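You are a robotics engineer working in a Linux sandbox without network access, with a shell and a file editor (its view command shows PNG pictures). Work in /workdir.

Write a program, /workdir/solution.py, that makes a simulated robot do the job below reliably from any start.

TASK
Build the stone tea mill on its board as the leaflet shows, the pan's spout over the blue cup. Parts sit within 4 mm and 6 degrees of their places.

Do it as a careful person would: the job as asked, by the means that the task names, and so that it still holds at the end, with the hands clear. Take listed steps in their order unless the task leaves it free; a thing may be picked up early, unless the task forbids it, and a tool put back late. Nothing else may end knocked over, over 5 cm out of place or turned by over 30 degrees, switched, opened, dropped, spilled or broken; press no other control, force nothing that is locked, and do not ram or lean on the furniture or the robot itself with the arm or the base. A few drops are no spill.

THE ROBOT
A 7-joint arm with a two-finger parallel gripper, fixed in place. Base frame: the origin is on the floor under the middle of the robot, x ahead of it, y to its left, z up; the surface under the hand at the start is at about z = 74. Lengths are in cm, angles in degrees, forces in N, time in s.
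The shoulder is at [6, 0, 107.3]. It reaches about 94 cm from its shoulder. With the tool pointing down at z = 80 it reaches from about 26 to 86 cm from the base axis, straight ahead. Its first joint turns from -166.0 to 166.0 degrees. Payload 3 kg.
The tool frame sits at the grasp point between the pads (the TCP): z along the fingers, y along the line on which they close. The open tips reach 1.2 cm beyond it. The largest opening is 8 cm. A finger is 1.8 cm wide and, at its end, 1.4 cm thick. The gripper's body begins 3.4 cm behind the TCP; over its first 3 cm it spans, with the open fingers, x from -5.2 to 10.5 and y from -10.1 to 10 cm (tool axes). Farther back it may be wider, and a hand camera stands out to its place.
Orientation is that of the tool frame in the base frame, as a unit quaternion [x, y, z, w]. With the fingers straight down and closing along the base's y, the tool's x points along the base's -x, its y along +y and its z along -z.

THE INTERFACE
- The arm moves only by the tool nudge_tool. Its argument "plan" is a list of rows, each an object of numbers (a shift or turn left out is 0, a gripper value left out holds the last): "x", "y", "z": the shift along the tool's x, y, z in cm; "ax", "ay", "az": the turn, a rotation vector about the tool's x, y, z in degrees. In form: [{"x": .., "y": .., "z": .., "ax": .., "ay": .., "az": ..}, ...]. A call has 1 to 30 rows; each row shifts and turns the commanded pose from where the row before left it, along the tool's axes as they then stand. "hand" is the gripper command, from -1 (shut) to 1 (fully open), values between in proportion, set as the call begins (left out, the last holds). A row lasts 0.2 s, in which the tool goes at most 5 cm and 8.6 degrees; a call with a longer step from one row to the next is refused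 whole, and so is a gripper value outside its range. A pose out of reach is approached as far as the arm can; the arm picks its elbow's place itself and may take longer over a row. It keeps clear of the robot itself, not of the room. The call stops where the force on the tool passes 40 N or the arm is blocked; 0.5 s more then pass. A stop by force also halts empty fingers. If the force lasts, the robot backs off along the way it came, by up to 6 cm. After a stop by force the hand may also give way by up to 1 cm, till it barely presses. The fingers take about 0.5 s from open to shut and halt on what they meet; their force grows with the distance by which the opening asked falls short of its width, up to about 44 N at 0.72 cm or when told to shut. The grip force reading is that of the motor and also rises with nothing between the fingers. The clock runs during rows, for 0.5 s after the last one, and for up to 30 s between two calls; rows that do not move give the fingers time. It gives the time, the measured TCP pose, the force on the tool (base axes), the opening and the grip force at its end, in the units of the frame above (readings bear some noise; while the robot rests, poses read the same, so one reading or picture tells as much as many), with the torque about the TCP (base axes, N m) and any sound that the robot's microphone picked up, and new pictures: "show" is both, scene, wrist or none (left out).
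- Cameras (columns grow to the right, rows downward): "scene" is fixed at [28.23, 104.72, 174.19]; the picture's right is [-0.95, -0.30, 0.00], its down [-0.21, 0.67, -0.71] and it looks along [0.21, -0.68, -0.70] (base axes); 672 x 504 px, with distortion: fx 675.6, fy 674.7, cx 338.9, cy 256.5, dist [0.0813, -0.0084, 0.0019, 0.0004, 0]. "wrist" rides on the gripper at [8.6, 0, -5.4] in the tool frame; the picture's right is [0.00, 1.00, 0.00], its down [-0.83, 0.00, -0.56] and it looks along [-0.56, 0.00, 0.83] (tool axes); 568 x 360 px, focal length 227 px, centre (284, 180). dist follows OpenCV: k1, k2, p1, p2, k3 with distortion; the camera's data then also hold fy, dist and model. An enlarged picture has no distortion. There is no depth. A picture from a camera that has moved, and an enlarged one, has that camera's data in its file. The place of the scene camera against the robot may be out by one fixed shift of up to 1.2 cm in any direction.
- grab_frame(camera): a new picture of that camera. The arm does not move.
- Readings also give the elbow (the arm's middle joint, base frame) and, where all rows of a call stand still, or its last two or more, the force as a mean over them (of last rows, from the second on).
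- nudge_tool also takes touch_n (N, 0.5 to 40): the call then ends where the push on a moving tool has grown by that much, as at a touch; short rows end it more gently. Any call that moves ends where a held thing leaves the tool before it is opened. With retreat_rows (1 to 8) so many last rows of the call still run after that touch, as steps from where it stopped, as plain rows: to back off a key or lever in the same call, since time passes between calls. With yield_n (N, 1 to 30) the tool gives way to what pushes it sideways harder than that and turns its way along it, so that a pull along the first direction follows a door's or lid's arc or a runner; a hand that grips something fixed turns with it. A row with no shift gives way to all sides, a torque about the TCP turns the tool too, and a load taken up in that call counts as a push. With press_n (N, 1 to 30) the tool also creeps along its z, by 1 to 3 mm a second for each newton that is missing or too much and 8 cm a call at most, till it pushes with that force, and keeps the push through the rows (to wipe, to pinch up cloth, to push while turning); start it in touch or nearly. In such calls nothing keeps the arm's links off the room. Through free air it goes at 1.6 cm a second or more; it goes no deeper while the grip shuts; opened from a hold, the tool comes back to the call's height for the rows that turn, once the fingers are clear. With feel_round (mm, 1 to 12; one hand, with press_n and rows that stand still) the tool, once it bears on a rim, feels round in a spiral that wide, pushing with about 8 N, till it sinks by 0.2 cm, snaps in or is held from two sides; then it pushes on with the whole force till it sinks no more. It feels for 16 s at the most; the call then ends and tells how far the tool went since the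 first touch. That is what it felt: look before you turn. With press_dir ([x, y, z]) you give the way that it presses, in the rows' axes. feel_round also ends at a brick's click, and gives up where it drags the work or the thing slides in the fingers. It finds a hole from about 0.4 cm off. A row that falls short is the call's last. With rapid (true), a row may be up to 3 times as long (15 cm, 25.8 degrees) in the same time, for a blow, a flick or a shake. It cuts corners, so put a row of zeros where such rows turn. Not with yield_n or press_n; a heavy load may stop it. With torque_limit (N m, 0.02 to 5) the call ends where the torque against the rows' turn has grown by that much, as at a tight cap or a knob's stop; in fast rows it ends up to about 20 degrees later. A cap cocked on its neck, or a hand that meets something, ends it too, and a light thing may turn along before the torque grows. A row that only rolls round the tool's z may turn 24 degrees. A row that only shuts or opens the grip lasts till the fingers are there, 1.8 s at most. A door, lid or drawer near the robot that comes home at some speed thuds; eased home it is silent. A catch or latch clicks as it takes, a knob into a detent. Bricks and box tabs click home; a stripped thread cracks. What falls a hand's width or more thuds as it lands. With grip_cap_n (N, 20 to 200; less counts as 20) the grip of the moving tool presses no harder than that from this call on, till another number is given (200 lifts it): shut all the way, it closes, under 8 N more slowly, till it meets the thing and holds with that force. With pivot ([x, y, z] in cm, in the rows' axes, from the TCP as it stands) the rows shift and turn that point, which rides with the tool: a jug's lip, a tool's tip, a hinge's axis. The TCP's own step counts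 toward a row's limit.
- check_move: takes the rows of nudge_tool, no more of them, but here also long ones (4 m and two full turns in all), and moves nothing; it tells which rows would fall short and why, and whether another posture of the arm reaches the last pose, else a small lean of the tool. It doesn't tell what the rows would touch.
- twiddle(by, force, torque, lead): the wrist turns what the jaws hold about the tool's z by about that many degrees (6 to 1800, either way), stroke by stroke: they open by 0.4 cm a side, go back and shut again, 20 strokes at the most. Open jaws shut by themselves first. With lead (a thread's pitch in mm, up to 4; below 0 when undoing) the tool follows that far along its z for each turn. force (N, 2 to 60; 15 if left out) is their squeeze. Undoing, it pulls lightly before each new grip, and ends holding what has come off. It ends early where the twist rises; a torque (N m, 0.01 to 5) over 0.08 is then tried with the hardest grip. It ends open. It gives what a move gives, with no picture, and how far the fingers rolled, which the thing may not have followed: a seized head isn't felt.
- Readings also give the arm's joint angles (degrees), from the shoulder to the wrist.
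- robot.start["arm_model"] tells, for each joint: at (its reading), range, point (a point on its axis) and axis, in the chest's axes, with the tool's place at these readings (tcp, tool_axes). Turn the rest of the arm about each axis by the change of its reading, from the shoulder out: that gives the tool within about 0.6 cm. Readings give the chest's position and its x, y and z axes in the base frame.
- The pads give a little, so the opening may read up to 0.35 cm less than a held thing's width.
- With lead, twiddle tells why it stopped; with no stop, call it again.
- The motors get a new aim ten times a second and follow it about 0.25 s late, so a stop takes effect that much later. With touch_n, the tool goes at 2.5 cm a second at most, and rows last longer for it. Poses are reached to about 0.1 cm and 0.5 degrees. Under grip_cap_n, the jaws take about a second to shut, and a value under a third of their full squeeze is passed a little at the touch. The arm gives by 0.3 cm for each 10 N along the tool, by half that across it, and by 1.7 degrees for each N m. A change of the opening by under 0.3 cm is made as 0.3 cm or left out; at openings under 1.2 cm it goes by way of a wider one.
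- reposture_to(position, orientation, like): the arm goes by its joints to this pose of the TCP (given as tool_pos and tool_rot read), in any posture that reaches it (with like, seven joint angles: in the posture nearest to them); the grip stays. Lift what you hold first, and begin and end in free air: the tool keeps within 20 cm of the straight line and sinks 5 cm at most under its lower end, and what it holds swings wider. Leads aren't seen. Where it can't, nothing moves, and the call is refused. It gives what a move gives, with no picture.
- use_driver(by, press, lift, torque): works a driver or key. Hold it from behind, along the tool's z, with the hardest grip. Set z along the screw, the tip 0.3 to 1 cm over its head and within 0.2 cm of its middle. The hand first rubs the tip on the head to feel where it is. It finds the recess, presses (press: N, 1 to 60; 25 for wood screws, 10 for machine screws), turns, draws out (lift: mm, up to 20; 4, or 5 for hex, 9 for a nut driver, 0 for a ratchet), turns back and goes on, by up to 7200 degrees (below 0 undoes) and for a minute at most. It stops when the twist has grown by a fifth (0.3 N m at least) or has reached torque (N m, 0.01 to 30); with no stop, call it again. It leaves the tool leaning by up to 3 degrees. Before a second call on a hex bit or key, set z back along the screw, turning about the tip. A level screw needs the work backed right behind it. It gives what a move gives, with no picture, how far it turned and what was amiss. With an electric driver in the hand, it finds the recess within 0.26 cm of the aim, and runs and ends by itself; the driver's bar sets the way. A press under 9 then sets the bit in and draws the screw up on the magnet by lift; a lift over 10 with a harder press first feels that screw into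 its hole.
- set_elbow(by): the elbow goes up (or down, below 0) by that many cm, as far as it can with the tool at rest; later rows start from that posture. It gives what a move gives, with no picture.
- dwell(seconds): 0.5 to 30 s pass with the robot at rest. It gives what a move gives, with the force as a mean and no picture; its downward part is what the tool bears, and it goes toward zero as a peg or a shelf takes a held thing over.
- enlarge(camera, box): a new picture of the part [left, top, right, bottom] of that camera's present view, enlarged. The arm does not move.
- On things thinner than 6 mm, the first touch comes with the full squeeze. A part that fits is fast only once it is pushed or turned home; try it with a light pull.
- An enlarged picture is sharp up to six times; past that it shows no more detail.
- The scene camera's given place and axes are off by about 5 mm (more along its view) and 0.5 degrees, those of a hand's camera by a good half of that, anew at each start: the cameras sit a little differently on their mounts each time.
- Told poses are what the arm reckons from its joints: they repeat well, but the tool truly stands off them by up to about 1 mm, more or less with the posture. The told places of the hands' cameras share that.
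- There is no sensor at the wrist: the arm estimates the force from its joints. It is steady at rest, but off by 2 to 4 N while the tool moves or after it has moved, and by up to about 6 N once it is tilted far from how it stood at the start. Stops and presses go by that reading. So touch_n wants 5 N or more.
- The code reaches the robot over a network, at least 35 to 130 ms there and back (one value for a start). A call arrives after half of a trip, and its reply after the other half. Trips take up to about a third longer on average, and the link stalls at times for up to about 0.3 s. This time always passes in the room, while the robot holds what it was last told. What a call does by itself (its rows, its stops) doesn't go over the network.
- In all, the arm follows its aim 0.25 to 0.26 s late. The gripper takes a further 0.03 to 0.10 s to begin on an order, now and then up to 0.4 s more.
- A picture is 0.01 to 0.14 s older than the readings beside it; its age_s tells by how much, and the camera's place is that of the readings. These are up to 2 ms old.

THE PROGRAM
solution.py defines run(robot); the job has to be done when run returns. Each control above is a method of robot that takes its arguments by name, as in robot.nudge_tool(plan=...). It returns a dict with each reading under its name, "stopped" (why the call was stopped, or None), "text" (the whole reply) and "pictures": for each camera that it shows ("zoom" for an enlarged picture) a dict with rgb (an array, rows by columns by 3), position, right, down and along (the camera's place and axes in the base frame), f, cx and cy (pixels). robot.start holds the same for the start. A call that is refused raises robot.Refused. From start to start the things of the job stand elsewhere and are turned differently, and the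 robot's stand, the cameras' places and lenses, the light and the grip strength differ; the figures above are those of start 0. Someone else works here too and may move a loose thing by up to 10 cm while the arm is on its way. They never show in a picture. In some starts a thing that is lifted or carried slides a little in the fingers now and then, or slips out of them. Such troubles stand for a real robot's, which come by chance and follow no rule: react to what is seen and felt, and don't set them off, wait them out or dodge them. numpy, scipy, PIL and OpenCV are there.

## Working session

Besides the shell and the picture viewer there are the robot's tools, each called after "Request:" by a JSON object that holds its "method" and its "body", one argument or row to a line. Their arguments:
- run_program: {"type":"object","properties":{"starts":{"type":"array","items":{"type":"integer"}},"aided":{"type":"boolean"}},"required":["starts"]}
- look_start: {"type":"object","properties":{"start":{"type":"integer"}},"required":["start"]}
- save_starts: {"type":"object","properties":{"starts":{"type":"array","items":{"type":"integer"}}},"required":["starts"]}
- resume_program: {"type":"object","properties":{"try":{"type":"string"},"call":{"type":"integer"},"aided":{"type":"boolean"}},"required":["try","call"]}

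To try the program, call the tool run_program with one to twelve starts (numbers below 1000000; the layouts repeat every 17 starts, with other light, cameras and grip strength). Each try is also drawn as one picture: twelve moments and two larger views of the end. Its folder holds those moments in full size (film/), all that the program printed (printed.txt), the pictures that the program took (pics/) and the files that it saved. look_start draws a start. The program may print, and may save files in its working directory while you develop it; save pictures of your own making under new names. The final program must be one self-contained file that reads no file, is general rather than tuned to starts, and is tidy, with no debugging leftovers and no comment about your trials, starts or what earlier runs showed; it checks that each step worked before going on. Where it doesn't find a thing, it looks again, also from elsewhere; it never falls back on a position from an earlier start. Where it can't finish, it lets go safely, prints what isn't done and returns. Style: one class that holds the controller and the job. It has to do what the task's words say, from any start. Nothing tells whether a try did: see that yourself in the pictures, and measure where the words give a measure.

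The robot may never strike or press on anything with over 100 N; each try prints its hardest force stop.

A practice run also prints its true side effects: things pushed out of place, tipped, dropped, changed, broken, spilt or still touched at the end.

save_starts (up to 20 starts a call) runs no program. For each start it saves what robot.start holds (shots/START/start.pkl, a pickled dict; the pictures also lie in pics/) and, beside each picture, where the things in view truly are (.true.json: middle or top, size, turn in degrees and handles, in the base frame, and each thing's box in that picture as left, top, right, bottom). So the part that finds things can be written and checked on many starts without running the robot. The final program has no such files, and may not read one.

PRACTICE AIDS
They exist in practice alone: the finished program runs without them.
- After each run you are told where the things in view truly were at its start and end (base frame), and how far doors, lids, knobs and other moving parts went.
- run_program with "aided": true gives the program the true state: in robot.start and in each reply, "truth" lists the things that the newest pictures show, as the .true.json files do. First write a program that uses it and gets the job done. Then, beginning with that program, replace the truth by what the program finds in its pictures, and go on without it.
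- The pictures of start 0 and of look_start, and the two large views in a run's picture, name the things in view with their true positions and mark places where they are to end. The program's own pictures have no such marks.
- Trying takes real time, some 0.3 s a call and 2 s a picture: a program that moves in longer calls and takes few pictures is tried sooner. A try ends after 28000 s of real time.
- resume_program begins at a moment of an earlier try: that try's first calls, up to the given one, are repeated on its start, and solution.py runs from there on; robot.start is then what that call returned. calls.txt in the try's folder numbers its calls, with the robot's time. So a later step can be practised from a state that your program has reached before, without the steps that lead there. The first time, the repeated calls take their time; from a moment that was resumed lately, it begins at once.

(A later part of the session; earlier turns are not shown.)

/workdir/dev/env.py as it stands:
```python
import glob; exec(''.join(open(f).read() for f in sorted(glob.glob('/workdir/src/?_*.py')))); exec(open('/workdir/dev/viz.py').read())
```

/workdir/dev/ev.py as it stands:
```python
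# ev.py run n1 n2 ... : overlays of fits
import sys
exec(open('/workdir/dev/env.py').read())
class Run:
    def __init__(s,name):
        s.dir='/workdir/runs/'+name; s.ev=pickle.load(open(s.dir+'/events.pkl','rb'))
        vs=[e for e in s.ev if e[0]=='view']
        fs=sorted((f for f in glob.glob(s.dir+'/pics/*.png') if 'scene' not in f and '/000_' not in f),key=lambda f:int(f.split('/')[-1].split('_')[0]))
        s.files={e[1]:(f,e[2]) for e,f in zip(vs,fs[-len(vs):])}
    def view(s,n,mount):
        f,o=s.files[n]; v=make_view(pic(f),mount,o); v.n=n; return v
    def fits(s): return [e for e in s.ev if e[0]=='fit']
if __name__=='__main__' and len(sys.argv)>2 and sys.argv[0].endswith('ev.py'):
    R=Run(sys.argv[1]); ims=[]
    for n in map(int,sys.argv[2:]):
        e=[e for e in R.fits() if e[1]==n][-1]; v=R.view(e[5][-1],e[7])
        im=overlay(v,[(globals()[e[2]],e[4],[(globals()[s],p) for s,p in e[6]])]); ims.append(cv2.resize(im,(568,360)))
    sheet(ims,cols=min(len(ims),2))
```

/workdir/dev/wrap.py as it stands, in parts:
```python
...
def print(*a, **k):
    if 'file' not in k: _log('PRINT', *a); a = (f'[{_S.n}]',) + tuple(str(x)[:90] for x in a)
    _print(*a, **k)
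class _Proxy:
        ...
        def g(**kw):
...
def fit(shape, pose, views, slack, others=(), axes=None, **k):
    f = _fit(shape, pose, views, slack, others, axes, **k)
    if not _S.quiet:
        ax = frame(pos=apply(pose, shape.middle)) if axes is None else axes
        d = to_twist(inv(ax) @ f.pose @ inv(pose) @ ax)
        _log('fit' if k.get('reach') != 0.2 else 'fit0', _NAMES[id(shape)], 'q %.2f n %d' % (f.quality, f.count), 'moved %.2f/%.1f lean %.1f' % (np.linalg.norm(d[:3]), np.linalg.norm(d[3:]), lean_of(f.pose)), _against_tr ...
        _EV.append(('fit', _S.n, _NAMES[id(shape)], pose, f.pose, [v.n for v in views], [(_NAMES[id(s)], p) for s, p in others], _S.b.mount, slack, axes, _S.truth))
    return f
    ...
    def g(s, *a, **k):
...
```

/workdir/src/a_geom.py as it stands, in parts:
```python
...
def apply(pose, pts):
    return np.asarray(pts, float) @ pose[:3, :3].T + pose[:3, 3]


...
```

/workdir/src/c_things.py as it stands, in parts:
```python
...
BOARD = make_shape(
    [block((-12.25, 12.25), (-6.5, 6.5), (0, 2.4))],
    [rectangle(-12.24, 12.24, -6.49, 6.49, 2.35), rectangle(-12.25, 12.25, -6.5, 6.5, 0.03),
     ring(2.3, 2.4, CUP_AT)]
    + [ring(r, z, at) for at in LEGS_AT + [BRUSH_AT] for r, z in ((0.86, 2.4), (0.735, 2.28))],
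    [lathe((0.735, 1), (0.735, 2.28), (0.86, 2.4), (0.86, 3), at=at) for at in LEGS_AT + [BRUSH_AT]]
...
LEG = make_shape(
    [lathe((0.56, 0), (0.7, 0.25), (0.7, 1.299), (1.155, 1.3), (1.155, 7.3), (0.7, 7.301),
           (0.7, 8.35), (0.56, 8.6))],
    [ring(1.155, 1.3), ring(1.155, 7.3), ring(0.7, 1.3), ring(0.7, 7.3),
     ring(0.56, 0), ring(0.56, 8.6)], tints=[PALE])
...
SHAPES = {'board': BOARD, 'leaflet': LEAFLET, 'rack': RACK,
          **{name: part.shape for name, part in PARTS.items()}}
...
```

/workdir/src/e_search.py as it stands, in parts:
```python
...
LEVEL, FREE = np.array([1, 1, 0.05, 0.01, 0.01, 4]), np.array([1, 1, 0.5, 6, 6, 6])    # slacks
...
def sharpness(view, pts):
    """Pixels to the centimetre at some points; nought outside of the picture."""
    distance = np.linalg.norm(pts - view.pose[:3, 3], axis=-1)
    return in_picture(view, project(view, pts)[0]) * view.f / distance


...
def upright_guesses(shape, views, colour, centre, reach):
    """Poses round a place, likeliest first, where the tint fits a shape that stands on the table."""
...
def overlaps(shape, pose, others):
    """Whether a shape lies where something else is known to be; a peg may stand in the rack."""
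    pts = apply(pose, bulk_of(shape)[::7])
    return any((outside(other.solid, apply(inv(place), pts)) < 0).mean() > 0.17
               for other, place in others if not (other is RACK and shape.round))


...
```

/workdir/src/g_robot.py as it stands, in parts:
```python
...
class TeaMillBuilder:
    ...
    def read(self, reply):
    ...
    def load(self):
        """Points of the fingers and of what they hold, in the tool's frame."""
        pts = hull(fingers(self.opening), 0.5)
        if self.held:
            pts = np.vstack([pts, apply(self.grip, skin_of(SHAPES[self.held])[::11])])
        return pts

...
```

```bash
cd /workdir && cat mk.sh dev/wrap.py dev/inj_a.py dev/sum.sh dev/show.sh; ls dev runs | tail -80
```

```text
#!/bin/bash
# mk.sh [final | state.pkl]
cd /workdir
if [ "$1" = final ]; then cat src/?_*.py > solution.py
else { cat src/?_*.py; echo; echo "RESUME = '${1:+/workdir/$1}'"; cat dev/wrap.py; [ -n "$2" ] && cat $2; } > solution.py; fi
python -m py_compile solution.py && wc -l solution.py

# ======== development wrapper
import pickle, os, time as _time, traceback
np.set_printoptions(precision=2, suppress=True, linewidth=200)
_EV = []; _OUT = open('log.txt', 'w'); _S = Record(n=0, truth=[], b=None, depth=0, t=0, quiet=0, seen={})
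DROP = {}
_NAMES = {id(v): k for k, v in globals().items() if isinstance(v, Record) and hasattr(v, 'solid')}
_TRUE = {'mill leg':'LEG','powder cup':'CUP','mill seat':'SEAT','copper pan':'PAN','bed stone':'BED','runner stone':'RUNNER','crank arm':'CRANK','crank handle':'HANDLE','hopper':'HOPPER','mill brush':'BRUSH','peg rack':'RACK','mill board':'BOARD','leaflet':'LEAFLET'}
def _log(*a): print(f'{_S.n:3d}', ' ' * _S.depth, *a, file=_OUT, flush=True)
_print = print
def print(*a, **k):
    if 'file' not in k: _log('PRINT', *a); a = (f'[{_S.n}]',) + tuple(str(x)[:90] for x in a)
    _print(*a, **k)
class _Proxy:
    def __init__(s, r): s._r = r; s.start = r.start; s.Refused = r.Refused; _S.truth = r.start.get('truth') or []
    def __getattr__(s, name):
        f = getattr(s._r, name)
        def g(**kw):
            _S.n += 1
            r = f(**kw)
            if r.get('truth'):
                _S.truth = r['truth']
                for t in r['truth']: _S.seen[t['name'], tuple(np.round(np.array(t['centre']) / 3)) if t['name'] == 'mill leg' else 0] = (_S.n, t)
            _S.t = r.get('time', _S.t); _S.j = r.get('joint angles', getattr(_S, 'j', None))
            if name == 'check_move' and 'would fall short' in r: _log('check_move', str(r['would fall short'])[:100])
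            if name == 'nudge_tool' and (r['stopped'] or len(kw) > 1):
                _log('nudge', len(kw['plan']), {k: np.round(v, 2).tolist() for k, v in kw.items() if k != 'plan'}, 'pos', np.array(r['tool_pos']), 'F', np.array(r['wrist_force']), 'w', r['grip_width'], r['finger_force'], str(r['stopped'] or '')[:60])
            for k in r:
                if 'sound' in k or 'heard' in k: _log('SOUND', r[k])
            return r
        return g
_make_view = make_view
def make_view(p, m, o):
    v = _make_view(p, m, o); v.n = _S.n; _EV.append(('view', _S.n, o)); return v
def _against_truth(shape, pose):
    n = _NAMES[id(shape)]; mid = apply(pose, shape.middle)
    T = [t for t in _S.truth if _TRUE.get(t['name']) == n]
    if not T: return ''
    t = min(T, key=lambda t: np.linalg.norm(mid - t['centre']))
    ye = '' if shape.round and n != 'RUNNER' else ' yaw %.1f' % wrap(yaw_of(pose) - t['yaw'] - 180 * (n == 'CRANK'))
    return f"| vs truth {mid - t['centre']}{ye} tilt {t['tilt']}"
_fit = fit; _search = search
def fit(shape, pose, views, slack, others=(), axes=None, **k):
    f = _fit(shape, pose, views, slack, others, axes, **k)
    if not _S.quiet:
        ax = frame(pos=apply(pose, shape.middle)) if axes is None else axes
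        d = to_twist(inv(ax) @ f.pose @ inv(pose) @ ax)
        _log('fit' if k.get('reach') != 0.2 else 'fit0', _NAMES[id(shape)], 'q %.2f n %d' % (f.quality, f.count), 'moved %.2f/%.1f lean %.1f' % (np.linalg.norm(d[:3]), np.linalg.norm(d[3:]), lean_of(f.pose)), _against_truth(shape, f.pose))
        _EV.append(('fit', _S.n, _NAMES[id(shape)], pose, f.pose, [v.n for v in views], [(_NAMES[id(s)], p) for s, p in others], _S.b.mount, slack, axes, _S.truth))
    return f
def search(shape, *a, **k):
    t = _time.time(); _S.quiet += 1; fs = _search(shape, *a, **k); _S.quiet -= 1; f = fs[0] if fs else None
    _log('search', _NAMES[id(shape)], *(['none'] if f is None else ['q %.2f merit %.2f' % (f.quality, f.merit), apply(f.pose, shape.middle), 'yaw %.0f lean %.0f' % (yaw_of(f.pose), lean_of(f.pose)), _against_truth(shape, f.pose)]), '%.0fs' % (_time.time() - t))
    return fs
def _traced(name):
    f = getattr(TeaMillBuilder, name)
    def g(s, *a, **k):
        _log(name, *[x for x in a if isinstance(x, (str, bool)) or getattr(x, 'shape', 0) == (3,)], 't=%.0f' % _S.t); _S.depth += 1
        if name in ('work_on', 'check'): pickle.dump({k: v for k, v in vars(s).items() if k != 'robot'}, open(f'state_{_S.n:04d}.pkl', 'wb'))
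        if name == 'find_tumbled': _EV.append(('tumbled', _S.n, a[0], [v.n for v in a[1]], a[2], dict(s.poses), s.colour, s.mount, _S.truth))
        try: return f(s, *a, **k)
        finally:
            if name == 'withdraw': _log('joints', _S.j)
            if name == 'review': _log('mounted', len(s.mounted), 'lost', list(s.lost))
            if name == 'grasp' and s.held: _log('hold', s.hold.at, 'polar', to_polar(s.tool).round(0), 'j1 %.0f' % _S.j[0])
            _S.depth -= 1
    setattr(TeaMillBuilder, name, g)
for _n in 'survey seek find_socket work_on grasp insert set_down check review find_tumbled withdraw'.split():
    if hasattr(TeaMillBuilder, _n): _traced(_n)
_follow = TeaMillBuilder.follow
def _dropping(s, poses, **o):
    if s.held and len(poses) > 14 and not o and _S.rng.random() < DROP.get(s.held, 0):
        DROP[s.held] = 0; k = int(_S.rng.integers(0, len(poses) - 2))
        rows = rows_along([s.tool] + poses); _log('INJECT drop', s.held, 'row', k, 'of', len(rows))
        for first in range(0, k, 30): s.read(s.robot.nudge_tool(plan=rows[first:min(k, first + 30)]))
        s.robot.nudge_tool(plan=rows[k:k + 2], hand=min(1, (s.opening + 1.2) / 4 - 1))
        r = dict(s.robot.nudge_tool(plan=[{'x': 0}])); r['stopped'] = 'the held thing left the tool'
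        _log('bottom at %.1f' % (apply(s.poses[s.held], skin_of(SHAPES[s.held]))[:, 2].min() - TABLE), 'inland %.1f' % s.inland(s.middle(s.held)))
        s.read(r)
    return _follow(s, poses, **o)
TeaMillBuilder.follow = _dropping
def _verdict():
    T = [t for n, t in _S.seen.values() if n > _S.n - 25]; B = [t for t in T if t['name'] == 'mill board']
    if not B: return
    B = shift(*B[0]['centre'][:2], TABLE) @ turn('z', B[0]['yaw']); out = []
    W = {'powder cup': (5.05, 0, 3.4), 'mill seat': (-5.75, 0, 10.2), 'copper pan': (-4.25, 0, 10.85), 'bed stone': (-5.75, 0, 13.05), 'runner stone': (-5.75, 0, 15.5), 'crank arm': (-5.75, -5.45, 15.4), 'crank handle': (-5.75, -7.42, 17.6), 'hopper': (-5.75, 0, 18.2), 'mill brush': (9.95, 4.2, 6.05)}
    for t in T:
        p = apply(inv(B), t['centre'])
        if t['name'] == 'mill leg': e = min(np.linalg.norm(p - (*a, 5.4)) for a in LEGS_AT)
        elif t['name'] in W: e = np.linalg.norm(p - W[t['name']])
        else: continue
        y = wrap(t['yaw'] - yaw_of(B) + 90 * (t['name'] != 'copper pan')) if t['name'] in ('copper pan', 'runner stone', 'crank arm') else 0
        out.append((t['name'].split()[-1 if 'mill' in t['name'] or 'crank' in t['name'] else 0], round(e, 2), round(y), t['tilt']))
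    _log('VERDICT', len(out), 'max %.2f' % max(o[1] for o in out), [f'{n} {e} y{y} t{t}' for n, e, y, t in out if e > 0.25 or abs(y) > 2 or t > 2])
def run(robot):
    t0 = _time.time(); _S.rng = np.random.default_rng(int(abs(np.sum(robot.start['tool_pos'])) * 1000))
    b = _S.b = TeaMillBuilder(_Proxy(robot))
    try:
        if RESUME:
            _S.n = int(RESUME[-8:-4]); tool = b.tool; vars(b).update(pickle.load(open(RESUME, 'rb')))
            b.survey = lambda: None
        b.build(); _verdict()
    except BaseException:
        _log(traceback.format_exc()); _print('CRASH', traceback.format_exc()[-300:])
    finally:
        pickle.dump(_EV, open('events.pkl', 'wb')); _log('real %.0f s' % (_time.time() - t0), 'mount', to_twist(inv(MOUNT) @ b.mount))

DROP.update({name: 0.5 for name in PARTS})
#!/bin/bash
# sum.sh NNN : one-line-ish summaries
for d in /workdir/runs/$1_start*; do echo "== $(basename $d)"; grep -hE "PRINT|VERDICT|INJECT|bottom at|Error|real " $d/log.txt | cut -c1-${2:-170}; done
#!/bin/bash
# show.sh run from to [width]
awk -v a=$2 -v b=$3 '$1>=a && $1<=b' /workdir/runs/$1/log.txt | cut -c1-${4:-175}
reg.py
show.sh
sum.sh
t1.py
t10.py
t11.py
t12.py
t2.py
t3.py
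t4.py
t5.py
t6.py
t7.py
t8.py
t9.py
t9b.py
viz.py
wrap.py
x1.py

runs:
009_start0
009_start1
010_start11
010_start12
010_start14
010_start16
010_start2
010_start3
010_start4
010_start6
010_start7
010_start9
011_start0
012_start0
013_start2
014_start0
015_start1
015_start2
015_start3
015_start4
015_start5
015_start6
015_start7
015_start8
016_start1
016_start10
016_start11
016_start12
016_start13
016_start14
016_start15
016_start16
016_start3
016_start5
016_start8
016_start9
017_start1
017_start11
017_start14
017_start16
017_start3
017_start4
017_start6
017_start7
019_start3
020_start0
020_start14
020_start16
020_start2
020_start4
020_start5
020_start8
020_start9
023_start26
023_start27
023_start29
023_start30
023_start31
023_start32
```

```bash
cd /workdir && grep -n "def sightings" src/g_robot.py && sed -n '/def sightings/,/def sweep/p' src/g_robot.py; dev/show.sh 023_start29 150 330 150 | grep -v fit0 | head -150
```

```text
294:    def sightings(self, name, views, centre, reach):
    def sightings(self, name, views, centre, reach):
        """Fits of a part that may lie anyhow near a place, the likeliest first."""
        shape, others = SHAPES[name], self.others(name)
        guesses = tumbled_guesses(shape, views, self.colour, centre, reach, others, self.random)
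        for found in search(shape, guesses, views, self.colour, 2 * FREE, others)[:8]:
            found = fit(shape, found.pose, views, FREE, others, reach=0.3)
            found.middle = apply(found.pose, shape.middle)
            if found.quality > 0.75 * SEEN and self.inland(found.middle) > -15:
                yield found

    def find_tumbled(self, name, views, centre):
        """Search some views for a lost part, and make sure of it from close by."""
        tried, radius = [], SHAPES[name].radius
        for hint in self.sightings(name, views, centre, 22):
            if len(tried) < 3 and all(np.linalg.norm(hint.middle - old) > 4 for old in tried):
                tried.append(hint.middle)
                self.poses[name] = hint.pose
                close = self.circle(hint.middle, (110, 0, -70), 17 + radius, 3 + radius)
                del self.poses[name]
                found = next(self.sightings(name, close, hint.middle, 4 + radius), None)
                if found and found.quality > SEEN + 0.05:
                    self.update(name, found.pose)
                    return

    def sweep(self, bearing):
152    fit LEG q 0.74 n 179 moved 0.10/0.5 lean 90.0 | vs truth [-0.02  0.03 -0.03] tilt 90
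153    nudge 3 {'touch_n': 8} pos [20.07 56.09 79.82] F [0.1 1.  0.9] w 4.19 0.1 
154    nudge 7 {'touch_n': 8} pos [20.2  56.14 76.8 ] F [0.4 0.8 0.6] w 4.19 0.0 
155    fit LEG q 0.65 n 119 moved 0.05/0.2 lean 90.2 | vs truth [ 0.   -0.01 -0.05] tilt 90
156    nudge 1 {'hand': -1.0, 'grip_cap_n': 200} pos [20.18 56.11 76.83] F [ 0.6  1.7 -0.1] w 2.16 43.8 
156    hold (0, 0, 4.3) polar [ 76.  58.  77. 175.   5. -30.] j1 77
158   fit LEG q 0.69 n 109 moved 0.09/0.9 lean 90.3 | vs truth [-0.1  -0.05  0.03] tilt 90
158   insert leg 2 t=182
161    fit LEG q 0.81 n 123 moved 0.25/1.1 lean 178.8 | vs truth [-0.06 -0.08  0.03] tilt 1
162    fit BOARD q 0.66 n 349 moved 0.12/0.0 lean 0.0 | vs truth [-0.13 -0.05  0.01] yaw 0.1 tilt 0
165    fit LEG q 0.82 n 129 moved 0.03/0.5 lean 179.1 | vs truth [-0.09 -0.03  0.05] tilt 1
166    nudge 4 {'touch_n': 6} pos [12.26 53.73 81.14] F [-0.4  0.4 -0.3] w 2.16 44.0 
167    nudge 8 {'touch_n': 6} pos [12.19 53.8  79.61] F [1.4 1.9 1.1] w 2.16 44.0 stopped in row 8: the force on the tool changed by as much a
168   nudge 1 {'hand': 0.05, 'grip_cap_n': 200} pos [12.19 53.8  79.61] F [1.3 2.  0.7] w 4.16 0.1 
170   fit LEG q 0.90 n 185 moved 0.08/0.2 lean 0.0 | vs truth [-0.12  0.02  0.02] tilt 0
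170  work_on leg 3 t=198
170   grasp brush t=198
172    nudge 1 {'hand': -0.05, 'grip_cap_n': 200} pos [12.21 53.84 87.17] F [-0.2  0.5 -0.6] w 3.78 0.1 
175    fit BRUSH q 0.63 n 179 moved 0.06/0.0 lean 0.0 | vs truth [-0.06  0.13  0.07] tilt 0
176    nudge 4 {'touch_n': 8} pos [40.99  7.93 86.94] F [ 0.8  0.4 -1.3] w 3.78 0.1 
177    nudge 11 {'touch_n': 8} pos [40.88  7.92 81.8 ] F [ 0.4 -0.6 -0.3] w 3.78 0.1 
178    fit BRUSH q 0.74 n 137 moved 0.03/0.0 lean 0.0 | vs truth [-0.05  0.1   0.08] tilt 0
179    nudge 1 {'hand': -1.0, 'grip_cap_n': 200} pos [40.89  7.91 81.8 ] F [ 0.5 -0.2  0. ] w 1.59 44.6 
179    hold (0, 0, 7.3) polar [ 13.  36.  82. -33.  -0.  -0.] j1 97
181   fit BRUSH q 0.72 n 143 moved 0.16/0.8 lean 0.8 | vs truth [-0.25  0.15  0.08] tilt 0
181   set_down t=213
185    fit BRUSH q 0.62 n 144 moved 0.03/0.2 lean 0.4 | vs truth [-0.12 -0.05  0.13] tilt 1
186    nudge 10 {'touch_n': 6} pos [35.71 46.16 82.69] F [ 0.8 -0.5  1.1] w 1.59 44.4 stopped in row 4: the force on the tool changed by as much a
187    nudge 1 {'hand': -0.05, 'grip_cap_n': 200} pos [35.7  46.15 82.68] F [ 1.1 -0.5 -1. ] w 3.78 0.1 
189    fit BRUSH q 0.24 n 189 moved 0.24/3.1 lean 3.5 | vs truth [-0.14 -0.23  1.5 ] tilt 0
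189  PRINT leg 3: the brush is not where it was
189  set_down t=227
189  review [35.56 46.11 80.75] t=227
209   fit BOARD q 0.61 n 2441 moved 0.08/0.1 lean 0.0 | vs truth [-0.14  0.03 -0.02] yaw 0.2 tilt 0
209   fit LEAFLET q 0.88 n 485 moved 0.10/0.0 lean 0.0 | vs truth [0.03 0.24 0.04] yaw 0.1 tilt 0
209   fit BRUSH q 0.29 n 1888 moved 0.41/0.9 lean 0.6 | vs truth [-0.08  0.07  1.15] tilt 0
209   fit HANDLE q 0.56 n 964 moved 0.02/5.1 lean 0.6 | vs truth [-0.09  0.06 -0.01] tilt 0
209   fit CRANK q 0.70 n 1121 moved 0.01/1.5 lean 1.5 | vs truth [-0.06  0.03 -0.01] yaw 0.1 tilt 0
209   fit RUNNER q 0.56 n 905 moved 0.03/5.5 lean 1.0 | vs truth [-0.07  0.13  0.06] yaw 48.1 tilt 0
209   fit SEAT q 0.53 n 3809 moved 0.18/0.4 lean 0.2 | vs truth [-0.05  0.13  0.04] yaw 0.5 tilt 0
209   fit LEG q 0.52 n 1414 moved 0.06/0.5 lean 0.3 | vs truth [ 0.    0.05 -0.03] tilt 0
209   fit LEG q 0.60 n 861 moved 0.07/0.7 lean 0.5 | vs truth [-0.08  0.06  0.04] tilt 0
209   find_tumbled brush [35.56 46.11 82.15] t=245
209    search BRUSH q 0.18 merit 0.13 [30.06 47.87 74.89] yaw 93 lean 107 | vs truth [-5.64  1.77 -4.31] tilt 0 4s
209    fit BRUSH q 0.15 n 1703 moved 0.16/2.2 lean 108.7 | vs truth [-5.58  1.79 -4.16] tilt 0
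209    fit BRUSH q 0.14 n 1252 moved 0.13/0.1 lean 89.4 | vs truth [-14.1   11.81  -3.04] tilt 0
209    fit BRUSH q 0.11 n 1601 moved 0.15/1.8 lean 91.6 | vs truth [-5.7   1.62 -4.09] tilt 0
209   mounted 2 lost ['brush']
209  work_on leg 3 t=245
209   grasp leg 3 t=245
211    nudge 1 {'hand': 0.05, 'grip_cap_n': 200} pos [41.2  47.93 99.17] F [ 0.1  0.  -1.6] w 4.19 0.0 
214    fit LEG q 0.01 n 152 moved 0.87/0.0 lean 0.0 | vs truth [  3.81 -21.27   0.  ] tilt 0
214  PRINT leg 3: the leg 3 is not where it was
214  set_down t=258
214  review [42.52  6.99 78.3 ] t=258
234   find_tumbled brush [42.52  6.99 80.5 ] t=276
234    search BRUSH q 0.29 merit 0.21 [29.4  19.99 75.84] yaw -170 lean 95 | vs truth [ -6.3  -26.11  -3.36] tilt 0 4s
234    fit BRUSH q 0.23 n 577 moved 0.07/0.6 lean 95.4 | vs truth [ -6.36 -26.1   -3.39] tilt 0
234    fit BRUSH q 0.20 n 1049 moved 0.50/1.6 lean 88.7 | vs truth [  3.59 -35.    -3.05] tilt 0
234    fit BRUSH q 0.17 n 900 moved 0.02/0.2 lean 90.2 | vs truth [ -6.04 -26.39  -3.19] tilt 0
234    fit BRUSH q 0.24 n 841 moved 0.98/7.1 lean 91.8 | vs truth [ -4.39 -27.8   -3.15] tilt 0
234    fit BRUSH q 0.19 n 1149 moved 0.04/4.4 lean 91.4 | vs truth [  0.28 -32.05  -3.13] tilt 0
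234    fit BRUSH q 0.17 n 1340 moved 0.05/0.5 lean 89.7 | vs truth [ -0.08 -31.76  -3.1 ] tilt 0
234    fit BRUSH q 0.17 n 1104 moved 0.13/3.5 lean 91.4 | vs truth [ -3.06 -29.1   -3.07] tilt 0
234    fit BRUSH q 0.17 n 920 moved 0.19/3.1 lean 90.1 | vs truth [ -6.04 -26.38  -3.19] tilt 0
234   fit RACK q 0.67 n 2174 moved 0.02/0.0 lean 0.0 | vs truth [-0.08  0.03  0.01] yaw 0.3 tilt 0
234   fit HOPPER q 0.63 n 2391 moved 0.08/0.1 lean 0.1 | vs truth [-0.11  0.04  0.01] tilt 0
234   fit LEG q 0.50 n 832 moved 0.15/1.4 lean 0.7 | vs truth [-0.1   0.01  0.06] tilt 0
234   fit LEG q 0.06 n 1678 moved 0.39/8.6 lean 8.6 | vs truth [  3.18 -21.53   0.28] tilt 0
234   find_tumbled leg 3 [42.52  6.99 80.5 ] t=276
234    search LEG q 0.23 merit 0.15 [36.45 28.76 80.02] yaw 117 lean 103 | vs truth [-2.95 -0.04  1.72] tilt 0 2s
234    fit LEG q 0.18 n 520 moved 0.18/1.7 lean 103.2 | vs truth [-2.84 -0.12  1.84] tilt 0
234    fit LEG q 0.18 n 520 moved 0.18/2.4 lean 76.9 | vs truth [-2.83 -0.11  1.83] tilt 0
234    fit LEG q 0.17 n 503 moved 0.15/3.9 lean 77.6 | vs truth [-2.78 -0.09  1.88] tilt 0
234    fit LEG q 0.18 n 504 moved 0.17/5.2 lean 103.4 | vs truth [-2.74 -0.11  1.83] tilt 0
234    fit LEG q 0.18 n 506 moved 0.08/6.8 lean 76.4 | vs truth [-2.78  0.    1.73] tilt 0
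234    fit LEG q 0.18 n 506 moved 0.08/6.1 lean 103.6 | vs truth [-2.78 -0.    1.72] tilt 0
234    fit LEG q 0.17 n 501 moved 0.03/1.2 lean 102.5 | vs truth [-2.75 -0.09  1.88] tilt 0
234    fit LEG q 0.17 n 504 moved 0.11/3.2 lean 76.1 | vs truth [-2.71 -0.11  1.8 ] tilt 0
234   mounted 2 lost ['brush', 'leg 3']
234  seek leg 3 t=276
234   review [42.52  6.99 78.3 ] t=276
255    find_tumbled brush [42.52  6.99 77.2 ] t=305
255     search BRUSH q 0.30 merit 0.21 [29.24 20.19 75.71] yaw 16 lean 96 | vs truth [ -6.46 -25.91  -3.49] tilt 0 4s
255     fit BRUSH q 0.26 n 431 moved 0.08/1.0 lean 96.7 | vs truth [ -6.54 -25.94  -3.5 ] tilt 0
260     check_move row 4, 6, 7, 8, 9, 10, 11, 12 (row 4: the arm would meet the robot's body; short by 0.2 cm and 4.0 d
261     check_move row 4, 5, 6, 7, 8, 9, 10, 11, 12 (row 4: the arm would meet the robot's body; short by 0.6 cm and 5.
262     check_move row 9, 10 (row 9: the arm would meet the robot's body; short by 0.4 cm and 7.0 degrees; another post
262     withdraw t=312
265      joints [35.4, -14.9, 0.0, 135.2, 0.0, 59.5, 0.2]
273     search BRUSH q 0.28 merit 0.21 [27.27 18.17 75.81] yaw 115 lean 95 | vs truth [ -8.43 -27.93  -3.39] tilt 0 2s
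273     fit BRUSH q 0.23 n 596 moved 0.20/2.1 lean 96.4 | vs truth [ -8.45 -28.04  -3.55] tilt 0
273     fit BRUSH q 0.21 n 591 moved 0.26/1.7 lean 96.9 | vs truth [ -6.54 -25.88  -3.5 ] tilt 0
273     fit BRUSH q 0.15 n 877 moved 0.06/1.6 lean 86.3 | vs truth [ -8.14 -28.16  -3.03] tilt 0
273     fit BRUSH q 0.20 n 485 moved 0.12/0.8 lean 87.4 | vs truth [ -8.06 -27.1   -3.69] tilt 0
273     fit BRUSH q 0.14 n 908 moved 0.07/1.5 lean 74.5 | vs truth [ -4.35 -31.26  -2.27] tilt 0
273     fit BRUSH q 0.19 n 702 moved 0.13/3.2 lean 98.1 | vs truth [ -6.52 -25.78  -3.44] tilt 0
273     fit BRUSH q 0.07 n 978 moved 0.09/1.7 lean 83.6 | vs truth [ -8.05 -27.47  -2.87] tilt 0
273     fit BRUSH q 0.08 n 982 moved 0.15/5.0 lean 86.9 | vs truth [ -7.74 -27.29  -2.89] tilt 0
273     fit BRUSH q 0.21 n 813 moved 0.84/0.8 lean 89.9 | vs truth [ -3.99 -28.22  -3.17] tilt 0
273     fit BRUSH q 0.16 n 1098 moved 0.02/0.9 lean 90.0 | vs truth [ -3.04 -29.14  -3.16] tilt 0
273     fit BRUSH q 0.16 n 805 moved 0.01/0.5 lean 88.8 | vs truth [ -6.07 -26.41  -3.2 ] tilt 0
273     fit BRUSH q 0.14 n 1274 moved 0.16/1.5 lean 77.7 | vs truth [ -0.68 -31.45  -2.89] tilt 0
273     fit BRUSH q 0.16 n 759 moved 0.26/4.4 lean 107.3 | vs truth [ -6.57 -26.81  -2.15] tilt 0
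273     fit BRUSH q 0.11 n 1397 moved 0.07/1.1 lean 106.5 | vs truth [ -1.41 -31.4   -2.13] tilt 0
273     fit BRUSH q 0.12 n 1175 moved 0.19/1.9 lean 89.2 | vs truth [ -6.58 -26.96  -2.23] tilt 0
273    find_tumbled leg 3 [42.52  6.99 77.2 ] t=328
273     search LEG q 0.20 merit 0.11 [43.34 22.58 79.96] yaw -15 lean 26 | vs truth [ 3.94 -6.22  1.66] tilt 0 3s
273     fit LEG q 0.13 n 1037 moved 0.12/1.6 lean 25.5 | vs truth [ 4.05 -6.24  1.59] tilt 0
273     fit LEG q 0.13 n 1035 moved 0.12/1.6 lean 154.5 | vs truth [ 4.05 -6.24  1.6 ] tilt 0
273     fit LEG q 0.14 n 463 moved 0.06/0.2 lean 34.3 | vs truth [-1.41 -2.19  2.77] tilt 0
273     fit LEG q 0.13 n 466 moved 0.06/1.3 lean 145.8 | vs truth [-1.42 -2.2   2.78] tilt 0
273     fit LEG q 0.09 n 554 moved 0.45/3.6 lean 107.0 | vs truth [ 3.67 -2.72 -3.11] tilt 0
273     fit LEG q 0.09 n 543 moved 0.43/3.5 lean 73.1 | vs truth [ 3.67 -2.69 -3.13] tilt 0
273     fit LEG q 0.12 n 578 moved 0.26/5.8 lean 95.0 | vs truth [ 4.98 -2.32 -3.26] tilt 0
273     fit LEG q 0.12 n 578 moved 0.26/5.8 lean 85.0 | vs truth [ 4.98 -2.32 -3.26] tilt 0
273    fit RACK q 0.65 n 2392 moved 0.01/0.0 lean 0.0 | vs truth [-0.09  0.04 -0.01] yaw 0.3 tilt 0
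273    fit HOPPER q 0.60 n 2138 moved 0.03/0.1 lean 0.0 | vs truth [-0.11  0.04  0.02] tilt 0
273    fit LEG q 0.53 n 645 moved 0.07/0.7 lean 0.7 | vs truth [-0.1   0.02  0.05] tilt 0
273    mounted 2 lost ['brush', 'leg 3']
273   review [45.72  4.78 74.  ] t=328
293    find_tumbled brush [45.72  4.78 75.12] t=351
293     search BRUSH q 0.20 merit 0.14 [24.74 22.47 74.7 ] yaw 43 lean 65 | vs truth [-10.96 -23.63  -4.5 ] tilt 0 3s
293     fit BRUSH q 0.15 n 163 moved 0.27/3.8 lean 65.6 | vs truth [-10.84 -23.38  -4.52] tilt 0
293     fit BRUSH q 0.16 n 725 moved 0.09/0.4 lean 83.1 | vs truth [ -6.37 -26.83  -2.72] tilt 0
293     fit BRUSH q 0.15 n 293 moved 0.25/1.2 lean 111.5 | vs truth [ -8.82 -26.64  -1.92] tilt 0
293     fit BRUSH q 0.22 n 407 moved 0.27/3.0 lean 96.7 | vs truth [ -7.02 -27.31  -3.19] tilt 0
293     fit BRUSH q 0.17 n 376 moved 0.10/0.4 lean 66.0 | vs truth [ -7.97 -27.23  -1.35] tilt 0
293     fit BRUSH q 0.10 n 1445 moved 0.05/0.7 lean 100.4 | vs truth [  2.5  -35.03  -1.97] tilt 0
293     fit BRUSH q 0.13 n 532 moved 0.09/1.2 lean 57.6 | vs truth [ -6.56 -29.57  -0.06] tilt 0
293     fit BRUSH q 0.11 n 1708 moved 0.03/0.4 lean 79.5 | vs truth [  2.91 -35.07  -2.44] tilt 0
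293    find_tumbled leg 3 [45.72  4.78 75.12] t=351
293     search LEG q 0.11 merit 0.07 [44.39 28.08 77.28] yaw -108 lean 96 | vs truth [ 4.99 -0.72 -1.02] tilt 0 3s
293     fit LEG q 0.09 n 645 moved 0.04/1.0 lean 95.3 | vs truth [ 4.94 -0.72 -1.02] tilt 0
293     fit LEG q 0.09 n 647 moved 0.02/0.2 lean 84.8 | vs truth [ 4.96 -0.72 -1.03] tilt 0
293     fit LEG q 0.09 n 671 moved 0.40/5.9 lean 94.3 | vs truth [ 4.92 -0.67 -1.04] tilt 0
293     fit LEG q 0.09 n 666 moved 0.40/5.9 lean 85.7 | vs truth [ 4.93 -0.66 -1.03] tilt 0
293     fit LEG q 0.08 n 625 moved 0.92/6.5 lean 86.4 | vs truth [ 4.99 -0.59 -1.1 ] tilt 0
293     fit LEG q 0.08 n 512 moved 0.46/8.4 lean 48.4 | vs truth [ 4.67  3.76 -2.71] tilt 0
293     fit LEG q 0.08 n 512 moved 0.45/8.3 lean 131.5 | vs truth [ 4.68  3.76 -2.7 ] tilt 0
293     fit LEG q 0.09 n 620 moved 0.86/4.7 lean 91.8 | vs truth [ 5.2  -0.45 -1.27] tilt 0
293    fit RACK q 0.68 n 1966 moved 0.02/0.0 lean 0.0 | vs truth [-0.07  0.05  0.01] yaw 0.3 tilt 0
293    fit HOPPER q 0.56 n 1215 moved 0.05/0.4 lean 0.4 | vs truth [-0.07  0.07  0.01] tilt 0
293    mounted 2 lost ['brush', 'leg 3']
293   review [45.72 25.44 74.  ] t=351
313    find_tumbled brush [45.72 25.44 77.99] t=378
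313     search BRUSH q 0.21 merit 0.15 [34.17 12.05 75.7 ] yaw -101 lean 88 | vs truth [ -1.53 -34.05  -3.5 ] tilt 0 4s
313     fit BRUSH q 0.19 n 585 moved 0.05/1.3 lean 86.9 | vs truth [ -1.57 -34.01  -3.49] tilt 0
313     fit BRUSH q 0.18 n 512 moved 0.03/0.7 lean 91.4 | vs truth [ -6.47 -26.58  -3.55] tilt 0
313     fit BRUSH q 0.13 n 1168 moved 0.18/0.3 lean 87.7 | vs truth [  3.09 -35.29  -2.88] tilt 0
```

```bash
cd /workdir && dev/show.sh 023_start29 0 150 170 | grep -v fit0 | grep -E "search|work_on|PRINT|INJECT|mounted|bottom|grasp" | head -50; python - <<'E'
import json,glob
d=json.load(open(sorted(glob.glob('runs/023_start29/pics/*.json'))[0])); print(d.keys())
E
ls runs/023_start29 | head -40; cat dev/pics.py
```

```text
 65   search BOARD q 0.66 merit 0.58 [16.43 43.8  75.01] yaw -45 lean 0  4s
 65   search LEAFLET q 0.74 merit 0.39 [45.88 65.31 87.13] yaw -46 lean 0  2s
 74   search LEAFLET q 0.76 merit 0.40 [45.78 65.35 87.38] yaw -46 lean 0 | vs truth [-0.02  0.25  0.08] yaw -0.0 tilt 0 4s
 74   search RACK q 0.68 merit 0.58 [33.43 14.54 75.01] yaw -42 lean 0 | vs truth [-0.07  0.04  0.01] yaw 0.3 tilt 0 9s
 74   search SEAT q 0.63 merit 0.54 [25.31 57.37 75.82] yaw -107 lean 0 | vs truth [-0.09  0.17  0.02] yaw 0.5 tilt 0 13s
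 74   search PAN q 0.66 merit 0.56 [ 6.73 67.31 74.99] yaw 68 lean 0 | vs truth [-0.07  0.11 -0.11] yaw 0.4 tilt 0 29s
 74   search RUNNER q 0.65 merit 0.53 [52.74 32.21 76.17] yaw 6 lean 0 | vs truth [-0.06  0.11  0.07] yaw 42.7 tilt 0 6s
 74   search BED q 0.75 merit 0.62 [-15.25  71.87  76.94] yaw -6 lean 0 | vs truth [-0.15  0.07  0.04] tilt 0 5s
 74   search CUP q 0.62 merit 0.52 [-6.42 55.89 76.54] yaw 11 lean 0 | vs truth [-0.12  0.09  0.04] tilt 0 5s
 74   search HANDLE q 0.68 merit 0.63 [39.81 39.48 76.83] yaw -5 lean 0 | vs truth [-0.09  0.08  0.03] tilt 0 6s
 74   search BRUSH q 0.67 merit 0.57 [40.9   7.92 79.76] yaw 0 lean 0 | vs truth [-0.    0.12  0.06] tilt 0 6s
 74   search HOPPER q 0.74 merit 0.57 [44.05 23.5  75.77] yaw -0 lean 0 | vs truth [-0.05  0.1  -0.03] tilt 0 13s
 74   search LEG q 0.59 merit 0.42 [28.86 44.85 78.31] yaw 1 lean 0 | vs truth [-0.04  0.05  0.01] tilt 0 8s
 74   search LEG q 0.61 merit 0.42 [37.58 51.9  78.3 ] yaw 1 lean 0 | vs truth [-0.02  0.1   0.  ] tilt 0 7s
 74   search LEG q 0.46 merit 0.38 [42.52  6.99 78.1 ] yaw -0 lean 0 | vs truth [  3.12 -21.81  -0.2 ] tilt 0 9s
 74   search LEG q 0.51 merit 0.35 [39.35 28.85 78.34] yaw -2 lean 0 | vs truth [-0.05  0.05  0.04] tilt 0 5s
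 74   search CRANK q 0.76 merit 0.63 [33.04 33.63 74.59] yaw -69 lean 0 | vs truth [-0.06  0.03 -0.01] yaw 0.1 tilt 0 2s
 74  work_on leg 1 t=56
 74   grasp leg 1 t=56
 97  work_on leg 2 t=110
 97   grasp leg 2 t=110
109    INJECT drop leg 2 row 12 of 21
112    bottom at 4.1 inland 17.7
112  PRINT leg 2: it slipped out of the fingers
132    search LEG q 0.62 merit 0.50 [20.03 56.22 76.57] yaw 38 lean 90 | vs truth [-0.07  0.12 -0.03] tilt 90 3s
144    search LEG q 0.70 merit 0.56 [20.03 56.19 76.57] yaw 37 lean 90 | vs truth [-0.07  0.09 -0.03] tilt 90 2s
144   mounted 1 lost []
144  work_on leg 2 t=159
147   grasp leg 2 t=168
dict_keys(['position', 'right', 'down', 'along', 'f', 'cx', 'cy', 'fy', 'dist', 'model', 'age_s'])
calls.txt
events.pkl
film
film.png
log.txt
pics
printed.txt
solution.py
state_0074.pkl
state_0097.pkl
state_0144.pkl
state_0170.pkl
state_0209.pkl
state_0455.pkl
state_0480.pkl
state_0507.pkl
state_0532.pkl
state_0557.pkl
state_0582.pkl
state_0607.pkl
state_0632.pkl
state_0657.pkl
state_0682.pkl
# pics.py run n1 n2 ... : the program's pictures by call number
exec(open('/workdir/dev/ev.py').read())
R=Run(sys.argv[1]); ks=sorted(R.files)
ims=[]
for n in map(int,sys.argv[2:]):
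    k=min(ks,key=lambda k:abs(k-n)); im=cv2.resize(cv2.imread(R.files[k][0])[...,::-1],(480,304)); cv2.putText(im,str(k),(5,20),0,.7,(255,255,0),2); ims.append(im)
sheet(ims,cols=min(3,len(ims)))
```

Request:
{"method": "look_start", "body": {
  "start": 29
}}

```text
time: 0.0
tool_pos: [15.98, 36.65, 99.19]
tool_rot: [0.0, 1.0, 0.0, 0.0]
wrist_force: [0.0, 0.0, 0.0]
torque: [0.0, 0.0, 0.0]
grip_width: 7.99
finger_force: 0.0
joint angles: [73.4, -23.1, 1.5, 155.4, 0.8, 47.7, 74.2]
elbow: [4.39, -4.5, 139.59]
chest position: [0.01, 0.01, 107.29]
chest axes: [[1.0, -0.0002, 0.0], [0.0002, 1.0, 0.0], [0.0, 0.0, 1.0]]
pictures: runs/024_start29/pics/000_scene.png, runs/024_start29/pics/000_wrist.png
```

View /workdir/runs/024_start29/pics/000_scene.png

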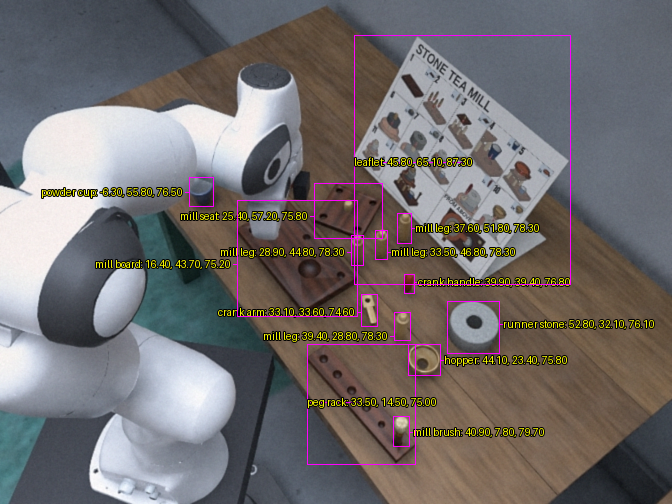

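```bash
cd /workdir && cat dev/ev.py; cat dev/t9.py | head -60; cat dev/t11.py | head -40; ls shots | head -30
```

```text
# ev.py run n1 n2 ... : overlays of fits
import sys
exec(open('/workdir/dev/env.py').read())
class Run:
    def __init__(s,name):
        s.dir='/workdir/runs/'+name; s.ev=pickle.load(open(s.dir+'/events.pkl','rb'))
        vs=[e for e in s.ev if e[0]=='view']
        fs=sorted((f for f in glob.glob(s.dir+'/pics/*.png') if 'scene' not in f and '/000_' not in f),key=lambda f:int(f.split('/')[-1].split('_')[0]))
        s.files={e[1]:(f,e[2]) for e,f in zip(vs,fs[-len(vs):])}
    def view(s,n,mount):
        f,o=s.files[n]; v=make_view(pic(f),mount,o); v.n=n; return v
    def fits(s): return [e for e in s.ev if e[0]=='fit']
if __name__=='__main__' and len(sys.argv)>2 and sys.argv[0].endswith('ev.py'):
    R=Run(sys.argv[1]); ims=[]
    for n in map(int,sys.argv[2:]):
        e=[e for e in R.fits() if e[1]==n][-1]; v=R.view(e[5][-1],e[7])
        im=overlay(v,[(globals()[e[2]],e[4],[(globals()[s],p) for s,p in e[6]])]); ims.append(cv2.resize(im,(568,360)))
    sheet(ims,cols=min(len(ims),2))
exec(open('/workdir/dev/reg.py').read())
C=[c for g in GOOD for c in cases(g) if c.shape=='PAN']
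def pan(R=6.82,H=2.1,r=6.62,fl=.38,rims=(),b=0,L=9.8,w=1.35,wi=1.15,hole=.93,hz=.4,R0=None):
    s=make_shape([lathe((R0 or R, b), (R, H)), block((0, L), (-w, w), (b, H))],
    [ring(r, fl, span=(12, 348)), ring(hole, hz), line((L, -wi, fl), (L, wi, fl))]+[ring(a,z,span=(12,348)) for a,z in rims]
    + [line((6.8, side * y, z), (L, side * y, z)) for side in (-1, 1) for y, z in ((w, b), (w, H), (wi, fl))]
    + [line((L, y, b), (L, y, H)) for y in (-w, w)],
    [lathe((r, fl+.02), (r, 3)), lathe((hole, -1), (hole, 1)), block((0, 11), (-wi, wi), (fl+.02, 3))], tint=COPPER)
    s.middle=PAN.middle; return s
def show(**k): print(k,evaluate(C,pan(**k),noise=.1),flush=True)
show()
for rims in ([(6.8,2.1)],[(6.62,2.1)],[(6.8,2.1),(6.62,2.1)],[(6.8,2.2),(6.62,2.2)],[(6.8,2.0),(6.62,2.0)]): show(rims=rims,H=rims[0][1])
for k in (dict(R=6.75),dict(R=6.7,r=6.55),dict(r=6.55),dict(r=6.68),dict(fl=.3,hz=.3),dict(fl=.25,hz=.25),dict(fl=.45),dict(b=.1),dict(L=9.7),dict(L=9.9),dict(w=1.3,wi=1.1),dict(w=1.4,wi=1.2),dict(hole=.97),dict(H=2.0),dict(H=2.2)): show(**k)
exec(open('/workdir/dev/ev.py').read())
rng=np.random.default_rng(0)
for run in ['017_start14','017_start1','017_start7']:
    R=Run(run); F=[e for e in R.fits() if len(e[5])>6]
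    n=[e for e in F if e[2]=='HOPPER'][0][1]; F=[e for e in F if e[1]==n]
    views=[R.view(k,F[0][7]) for k in F[0][5]]
    for e in F:
        if e[2] in('BOARD','LEAFLET','RACK'): continue
        sh=globals()[e[2]]; others=[(globals()[s],p) for s,p in e[6]]
        a=fit(sh,e[3],views,FREE/2,others,reach=0.2); b=fit(sh,e[3],views,FREE/2,others,reach=0.6)
        q=[]
        for i in range(5):
            d=unit(rng.normal(size=2))*rng.uniform(1.5,6); f=fit(sh,shift(*d)@e[3],views,FREE/2,others,reach=0.2); q.append(f.quality)
        print(run,e[2],'close %.2f %.2f wide %.2f %.2f'%(a.quality,apart(a.pose,e[3])[0],b.quality,apart(b.pose,e[3])[0]),'false',np.round(q,2))
0
1
10
11
12
13
14
15
16
2
3
4
5
6
7
8
9
```

```bash
cd /workdir && cat dev/env.py; cat dev/ed.py; grep -n "^65\|^ 7[0-4]" runs/023_start29/log.txt | head -3; ls runs/023_start29/pics | head -60 | tr '\n' ' '; nproc
```

```text
import glob; exec(''.join(open(f).read() for f in sorted(glob.glob('/workdir/src/?_*.py')))); exec(open('/workdir/dev/viz.py').read())
import re
class Ed:
    def __init__(s,f): s.f='/workdir/'+(f if '/' in f else [x for x in __import__('glob').glob('src/%s_*.py'%f,root_dir='/workdir')][0]); s.s=open(s.f).read()
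    def sub(s,a,b):
        assert s.s.count(a)==1,(a,s.s.count(a)); s.s=s.s.replace(a,b); open(s.f,'w').write(s.s)
    def method(s,name,new):
        m=re.search(r'    def %s\(self.*?(?=\n    def |\n    # -----|\n\ndef )'%name,s.s,re.S); assert m,name
        s.s=s.s[:m.start()]+new.lstrip('\n')+s.s[m.end():]; open(s.f,'w').write(s.s)
    def func(s,name,new):
        m=re.search(r'^def %s\(.*?(?=\n\n\S|\n*\Z)'%name,s.s,re.S|re.M); assert m,name
        s.s=s.s[:m.start()]+new.strip('\n')+('\n' if s.s[m.end():].strip() else '')+s.s[m.end():]; open(s.f,'w').write(s.s)
A,B,C,D,E,F,G=map(Ed,'abcdefg'); W=Ed('dev/wrap.py')
4: 74   search LEAFLET q 0.76 merit 0.40 [45.78 65.35 87.38] yaw -46 lean 0 | vs truth [-0.02  0.25  0.08] yaw -0.0 tilt 0 4s
5: 74   search RACK q 0.68 merit 0.58 [33.43 14.54 75.01] yaw -42 lean 0 | vs truth [-0.07  0.04  0.01] yaw 0.3 tilt 0 9s
6: 74   search SEAT q 0.63 merit 0.54 [25.31 57.37 75.82] yaw -107 lean 0 | vs truth [-0.09  0.17  0.02] yaw 0.5 tilt 0 13s
000_scene.json 000_scene.png 000_wrist.json 000_wrist.png 003_wrist.json 003_wrist.png 004_zoom.json 004_zoom.png 005_zoom.json 005_zoom.png 009_wrist.json 009_wrist.png 010_zoom.json 010_zoom.png 011_zoom.json 011_zoom.png 014_wrist.json 014_wrist.png 015_zoom.json 015_zoom.png 016_zoom.json 016_zoom.png 020_wrist.json 020_wrist.png 021_zoom.json 021_zoom.png 022_zoom.json 022_zoom.png 025_wrist.json 025_wrist.png 026_zoom.json 026_zoom.png 027_zoom.json 027_zoom.png 031_wrist.json 031_wrist.png 032_zoom.json 032_zoom.png 033_zoom.json 033_zoom.png 036_wrist.json 036_wrist.png 037_zoom.json 037_zoom.png 038_zoom.json 038_zoom.png 042_wrist.json 042_wrist.png 043_zoom.json 043_zoom.png 044_zoom.json 044_zoom.png 047_wrist.json 047_wrist.png 048_zoom.json 048_zoom.png 049_zoom.json 049_zoom.png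 053_wrist.json 053_wrist.png 2
```

```bash
cd /workdir && cat > dev/sv.py <<'E'
# offline survey helpers
exec(open('/workdir/dev/ev.py').read())
import time
np.set_printoptions(precision=2,suppress=True,linewidth=200)
_TRUE = {'mill leg':'LEG','powder cup':'CUP','mill seat':'SEAT','copper pan':'PAN','bed stone':'BED','runner stone':'RUNNER','crank arm':'CRANK','crank handle':'HANDLE','hopper':'HOPPER','mill brush':'BRUSH','peg rack':'RACK','mill board':'BOARD','leaflet':'LEAFLET'}
_NAMES = {id(v): k for k, v in globals().items() if isinstance(v, Record) and hasattr(v, 'solid')}
def load(run):
    R=Run(run); f=sorted(glob.glob(R.dir+'/state_*.pkl'))[0]; n=int(f[-8:-4]); st=pickle.load(open(f,'rb'))
    views=[R.view(k,st['mount']) for k in sorted(R.files) if k<=n]
    return R,st,views
def truth_of(start):
    f=glob.glob('/workdir/shots/%d/pics/*scene*.true.json'%(start%17))+glob.glob('/workdir/shots/%d/*scene*.true.json'%(start%17))
    return json.load(open(f[0]))
E
cat > dev/t13.py <<'E'
exec(open('/workdir/dev/sv.py').read())
R,st,views=load('023_start29'); print(len(views)); P=st['poses']
others=[(SHAPES[n],p) for n,p in P.items() if n not in ('leg 3','leg 4','crank arm')]
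mid=apply(P['board'],BOARD.middle)
G=list(islice((g for g in upright_guesses(LEG,views,st['colour'],mid,65) if not overlaps(LEG,g[1][0],others)),14))
for t,ps in G:
    m=apply(ps[0],LEG.middle); near=sorted(views,key=lambda v:-sharpness(v,m))[:int(5+LEG.radius)]
    out=[]
    for p in ps:
        f=fit(LEG,p,near,LEVEL*(1,1,10,1,1,1),others,reach=.7,finest=.1); g=fit(LEG,f.pose,views,LEVEL,others,reach=.2)
        out.append('%s q %.2f n %d | all %.2f n %d'%(apply(f.pose,LEG.middle),f.quality,f.count,g.quality,g.count))
    print('%.2f'%t,m,*out)
E
ls shots/12 shots/12/pics; python dev/t13.py
```

```text
shots/12:
pics
start.pkl

shots/12/pics:
000_scene.json
000_scene.png
000_scene.true.json
000_wrist.json
000_wrist.png
000_wrist.true.json
42
0.69 [42.99  6.68 78.3 ] [42.53  6.95 78.05] q 0.39 n 108 | all 0.40 n 132 [42.52  7.   78.12] q 0.46 n 141 | all 0.38 n 131
0.48 [39.49 28.73 78.3 ] [39.35 28.85 78.34] q 0.51 n 1462 | all 0.47 n 1559 [39.35 28.85 78.34] q 0.51 n 1462 | all 0.47 n 1559
0.42 [33.54 47.28 78.3 ] [33.39 46.93 78.31] q 0.49 n 1271 | all 0.46 n 2213 [33.39 46.93 78.31] q 0.49 n 1270 | all 0.46 n 2213
0.35 [44.39  5.98 78.3 ] [44.06  6.07 78.29] q 0.08 n 238 | all 0.08 n 238 [43.82  6.19 78.79] q 0.05 n 236 | all 0.08 n 248
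0.30 [32.49 31.18 78.3 ] [32.65 31.41 79.06] q 0.05 n 1063 | all 0.05 n 1141 [32.69 31.43 79.19] q 0.07 n 1054 | all 0.06 n 1129
0.28 [31.79 33.63 78.3 ] [32.21 33.6  78.29] q 0.05 n 1390 | all 0.04 n 1490 [31.49 34.07 79.75] q 0.06 n 1385 | all 0.05 n 1484
0.23 [30.39 34.33 78.3 ] [30.51 34.39 77.72] q 0.06 n 1258 | all 0.04 n 1495 [30.54 34.43 79.57] q 0.07 n 1241 | all 0.06 n 1465
0.22 [39.14 52.53 78.3 ] [39.17 52.84 78.26] q 0.05 n 1089 | all 0.05 n 1926 [39.37 52.69 79.15] q 0.04 n 1118 | all 0.03 n 1997
0.21 [40.19 30.13 78.3 ] [40.14 29.91 77.85] q 0.06 n 1662 | all 0.05 n 1737 [40.09 29.81 78.69] q 0.05 n 1644 | all 0.04 n 1676
0.21 [41.59 23.13 78.3 ] [41.07 23.29 79.62] q 0.13 n 1000 | all 0.09 n 1186 [41.1  23.3  79.63] q 0.12 n 1010 | all 0.09 n 1206
0.20 [33.19 29.78 78.3 ] [33.09 29.17 78.35] q 0.07 n 956 | all 0.06 n 951 [32.91 29.32 79.46] q 0.07 n 949 | all 0.06 n 942
0.20 [32.84 45.88 78.3 ] [33.39 46.93 78.31] q 0.50 n 1279 | all 0.46 n 2216 [33.39 46.93 78.31] q 0.49 n 1271 | all 0.46 n 2211
0.20 [38.09 28.03 78.3 ] [38.35 27.91 78.3 ] q 0.05 n 1150 | all 0.05 n 1178 [38.31 27.9  78.66] q 0.06 n 1154 | all 0.05 n 1151
0.18 [28.29 85.08 78.3 ] [28.58 85.   78.28] q 0.06 n 885 | all 0.05 n 1144 [28.72 85.3  78.72] q 0.06 n 906 | all 0.05 n 1136
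```

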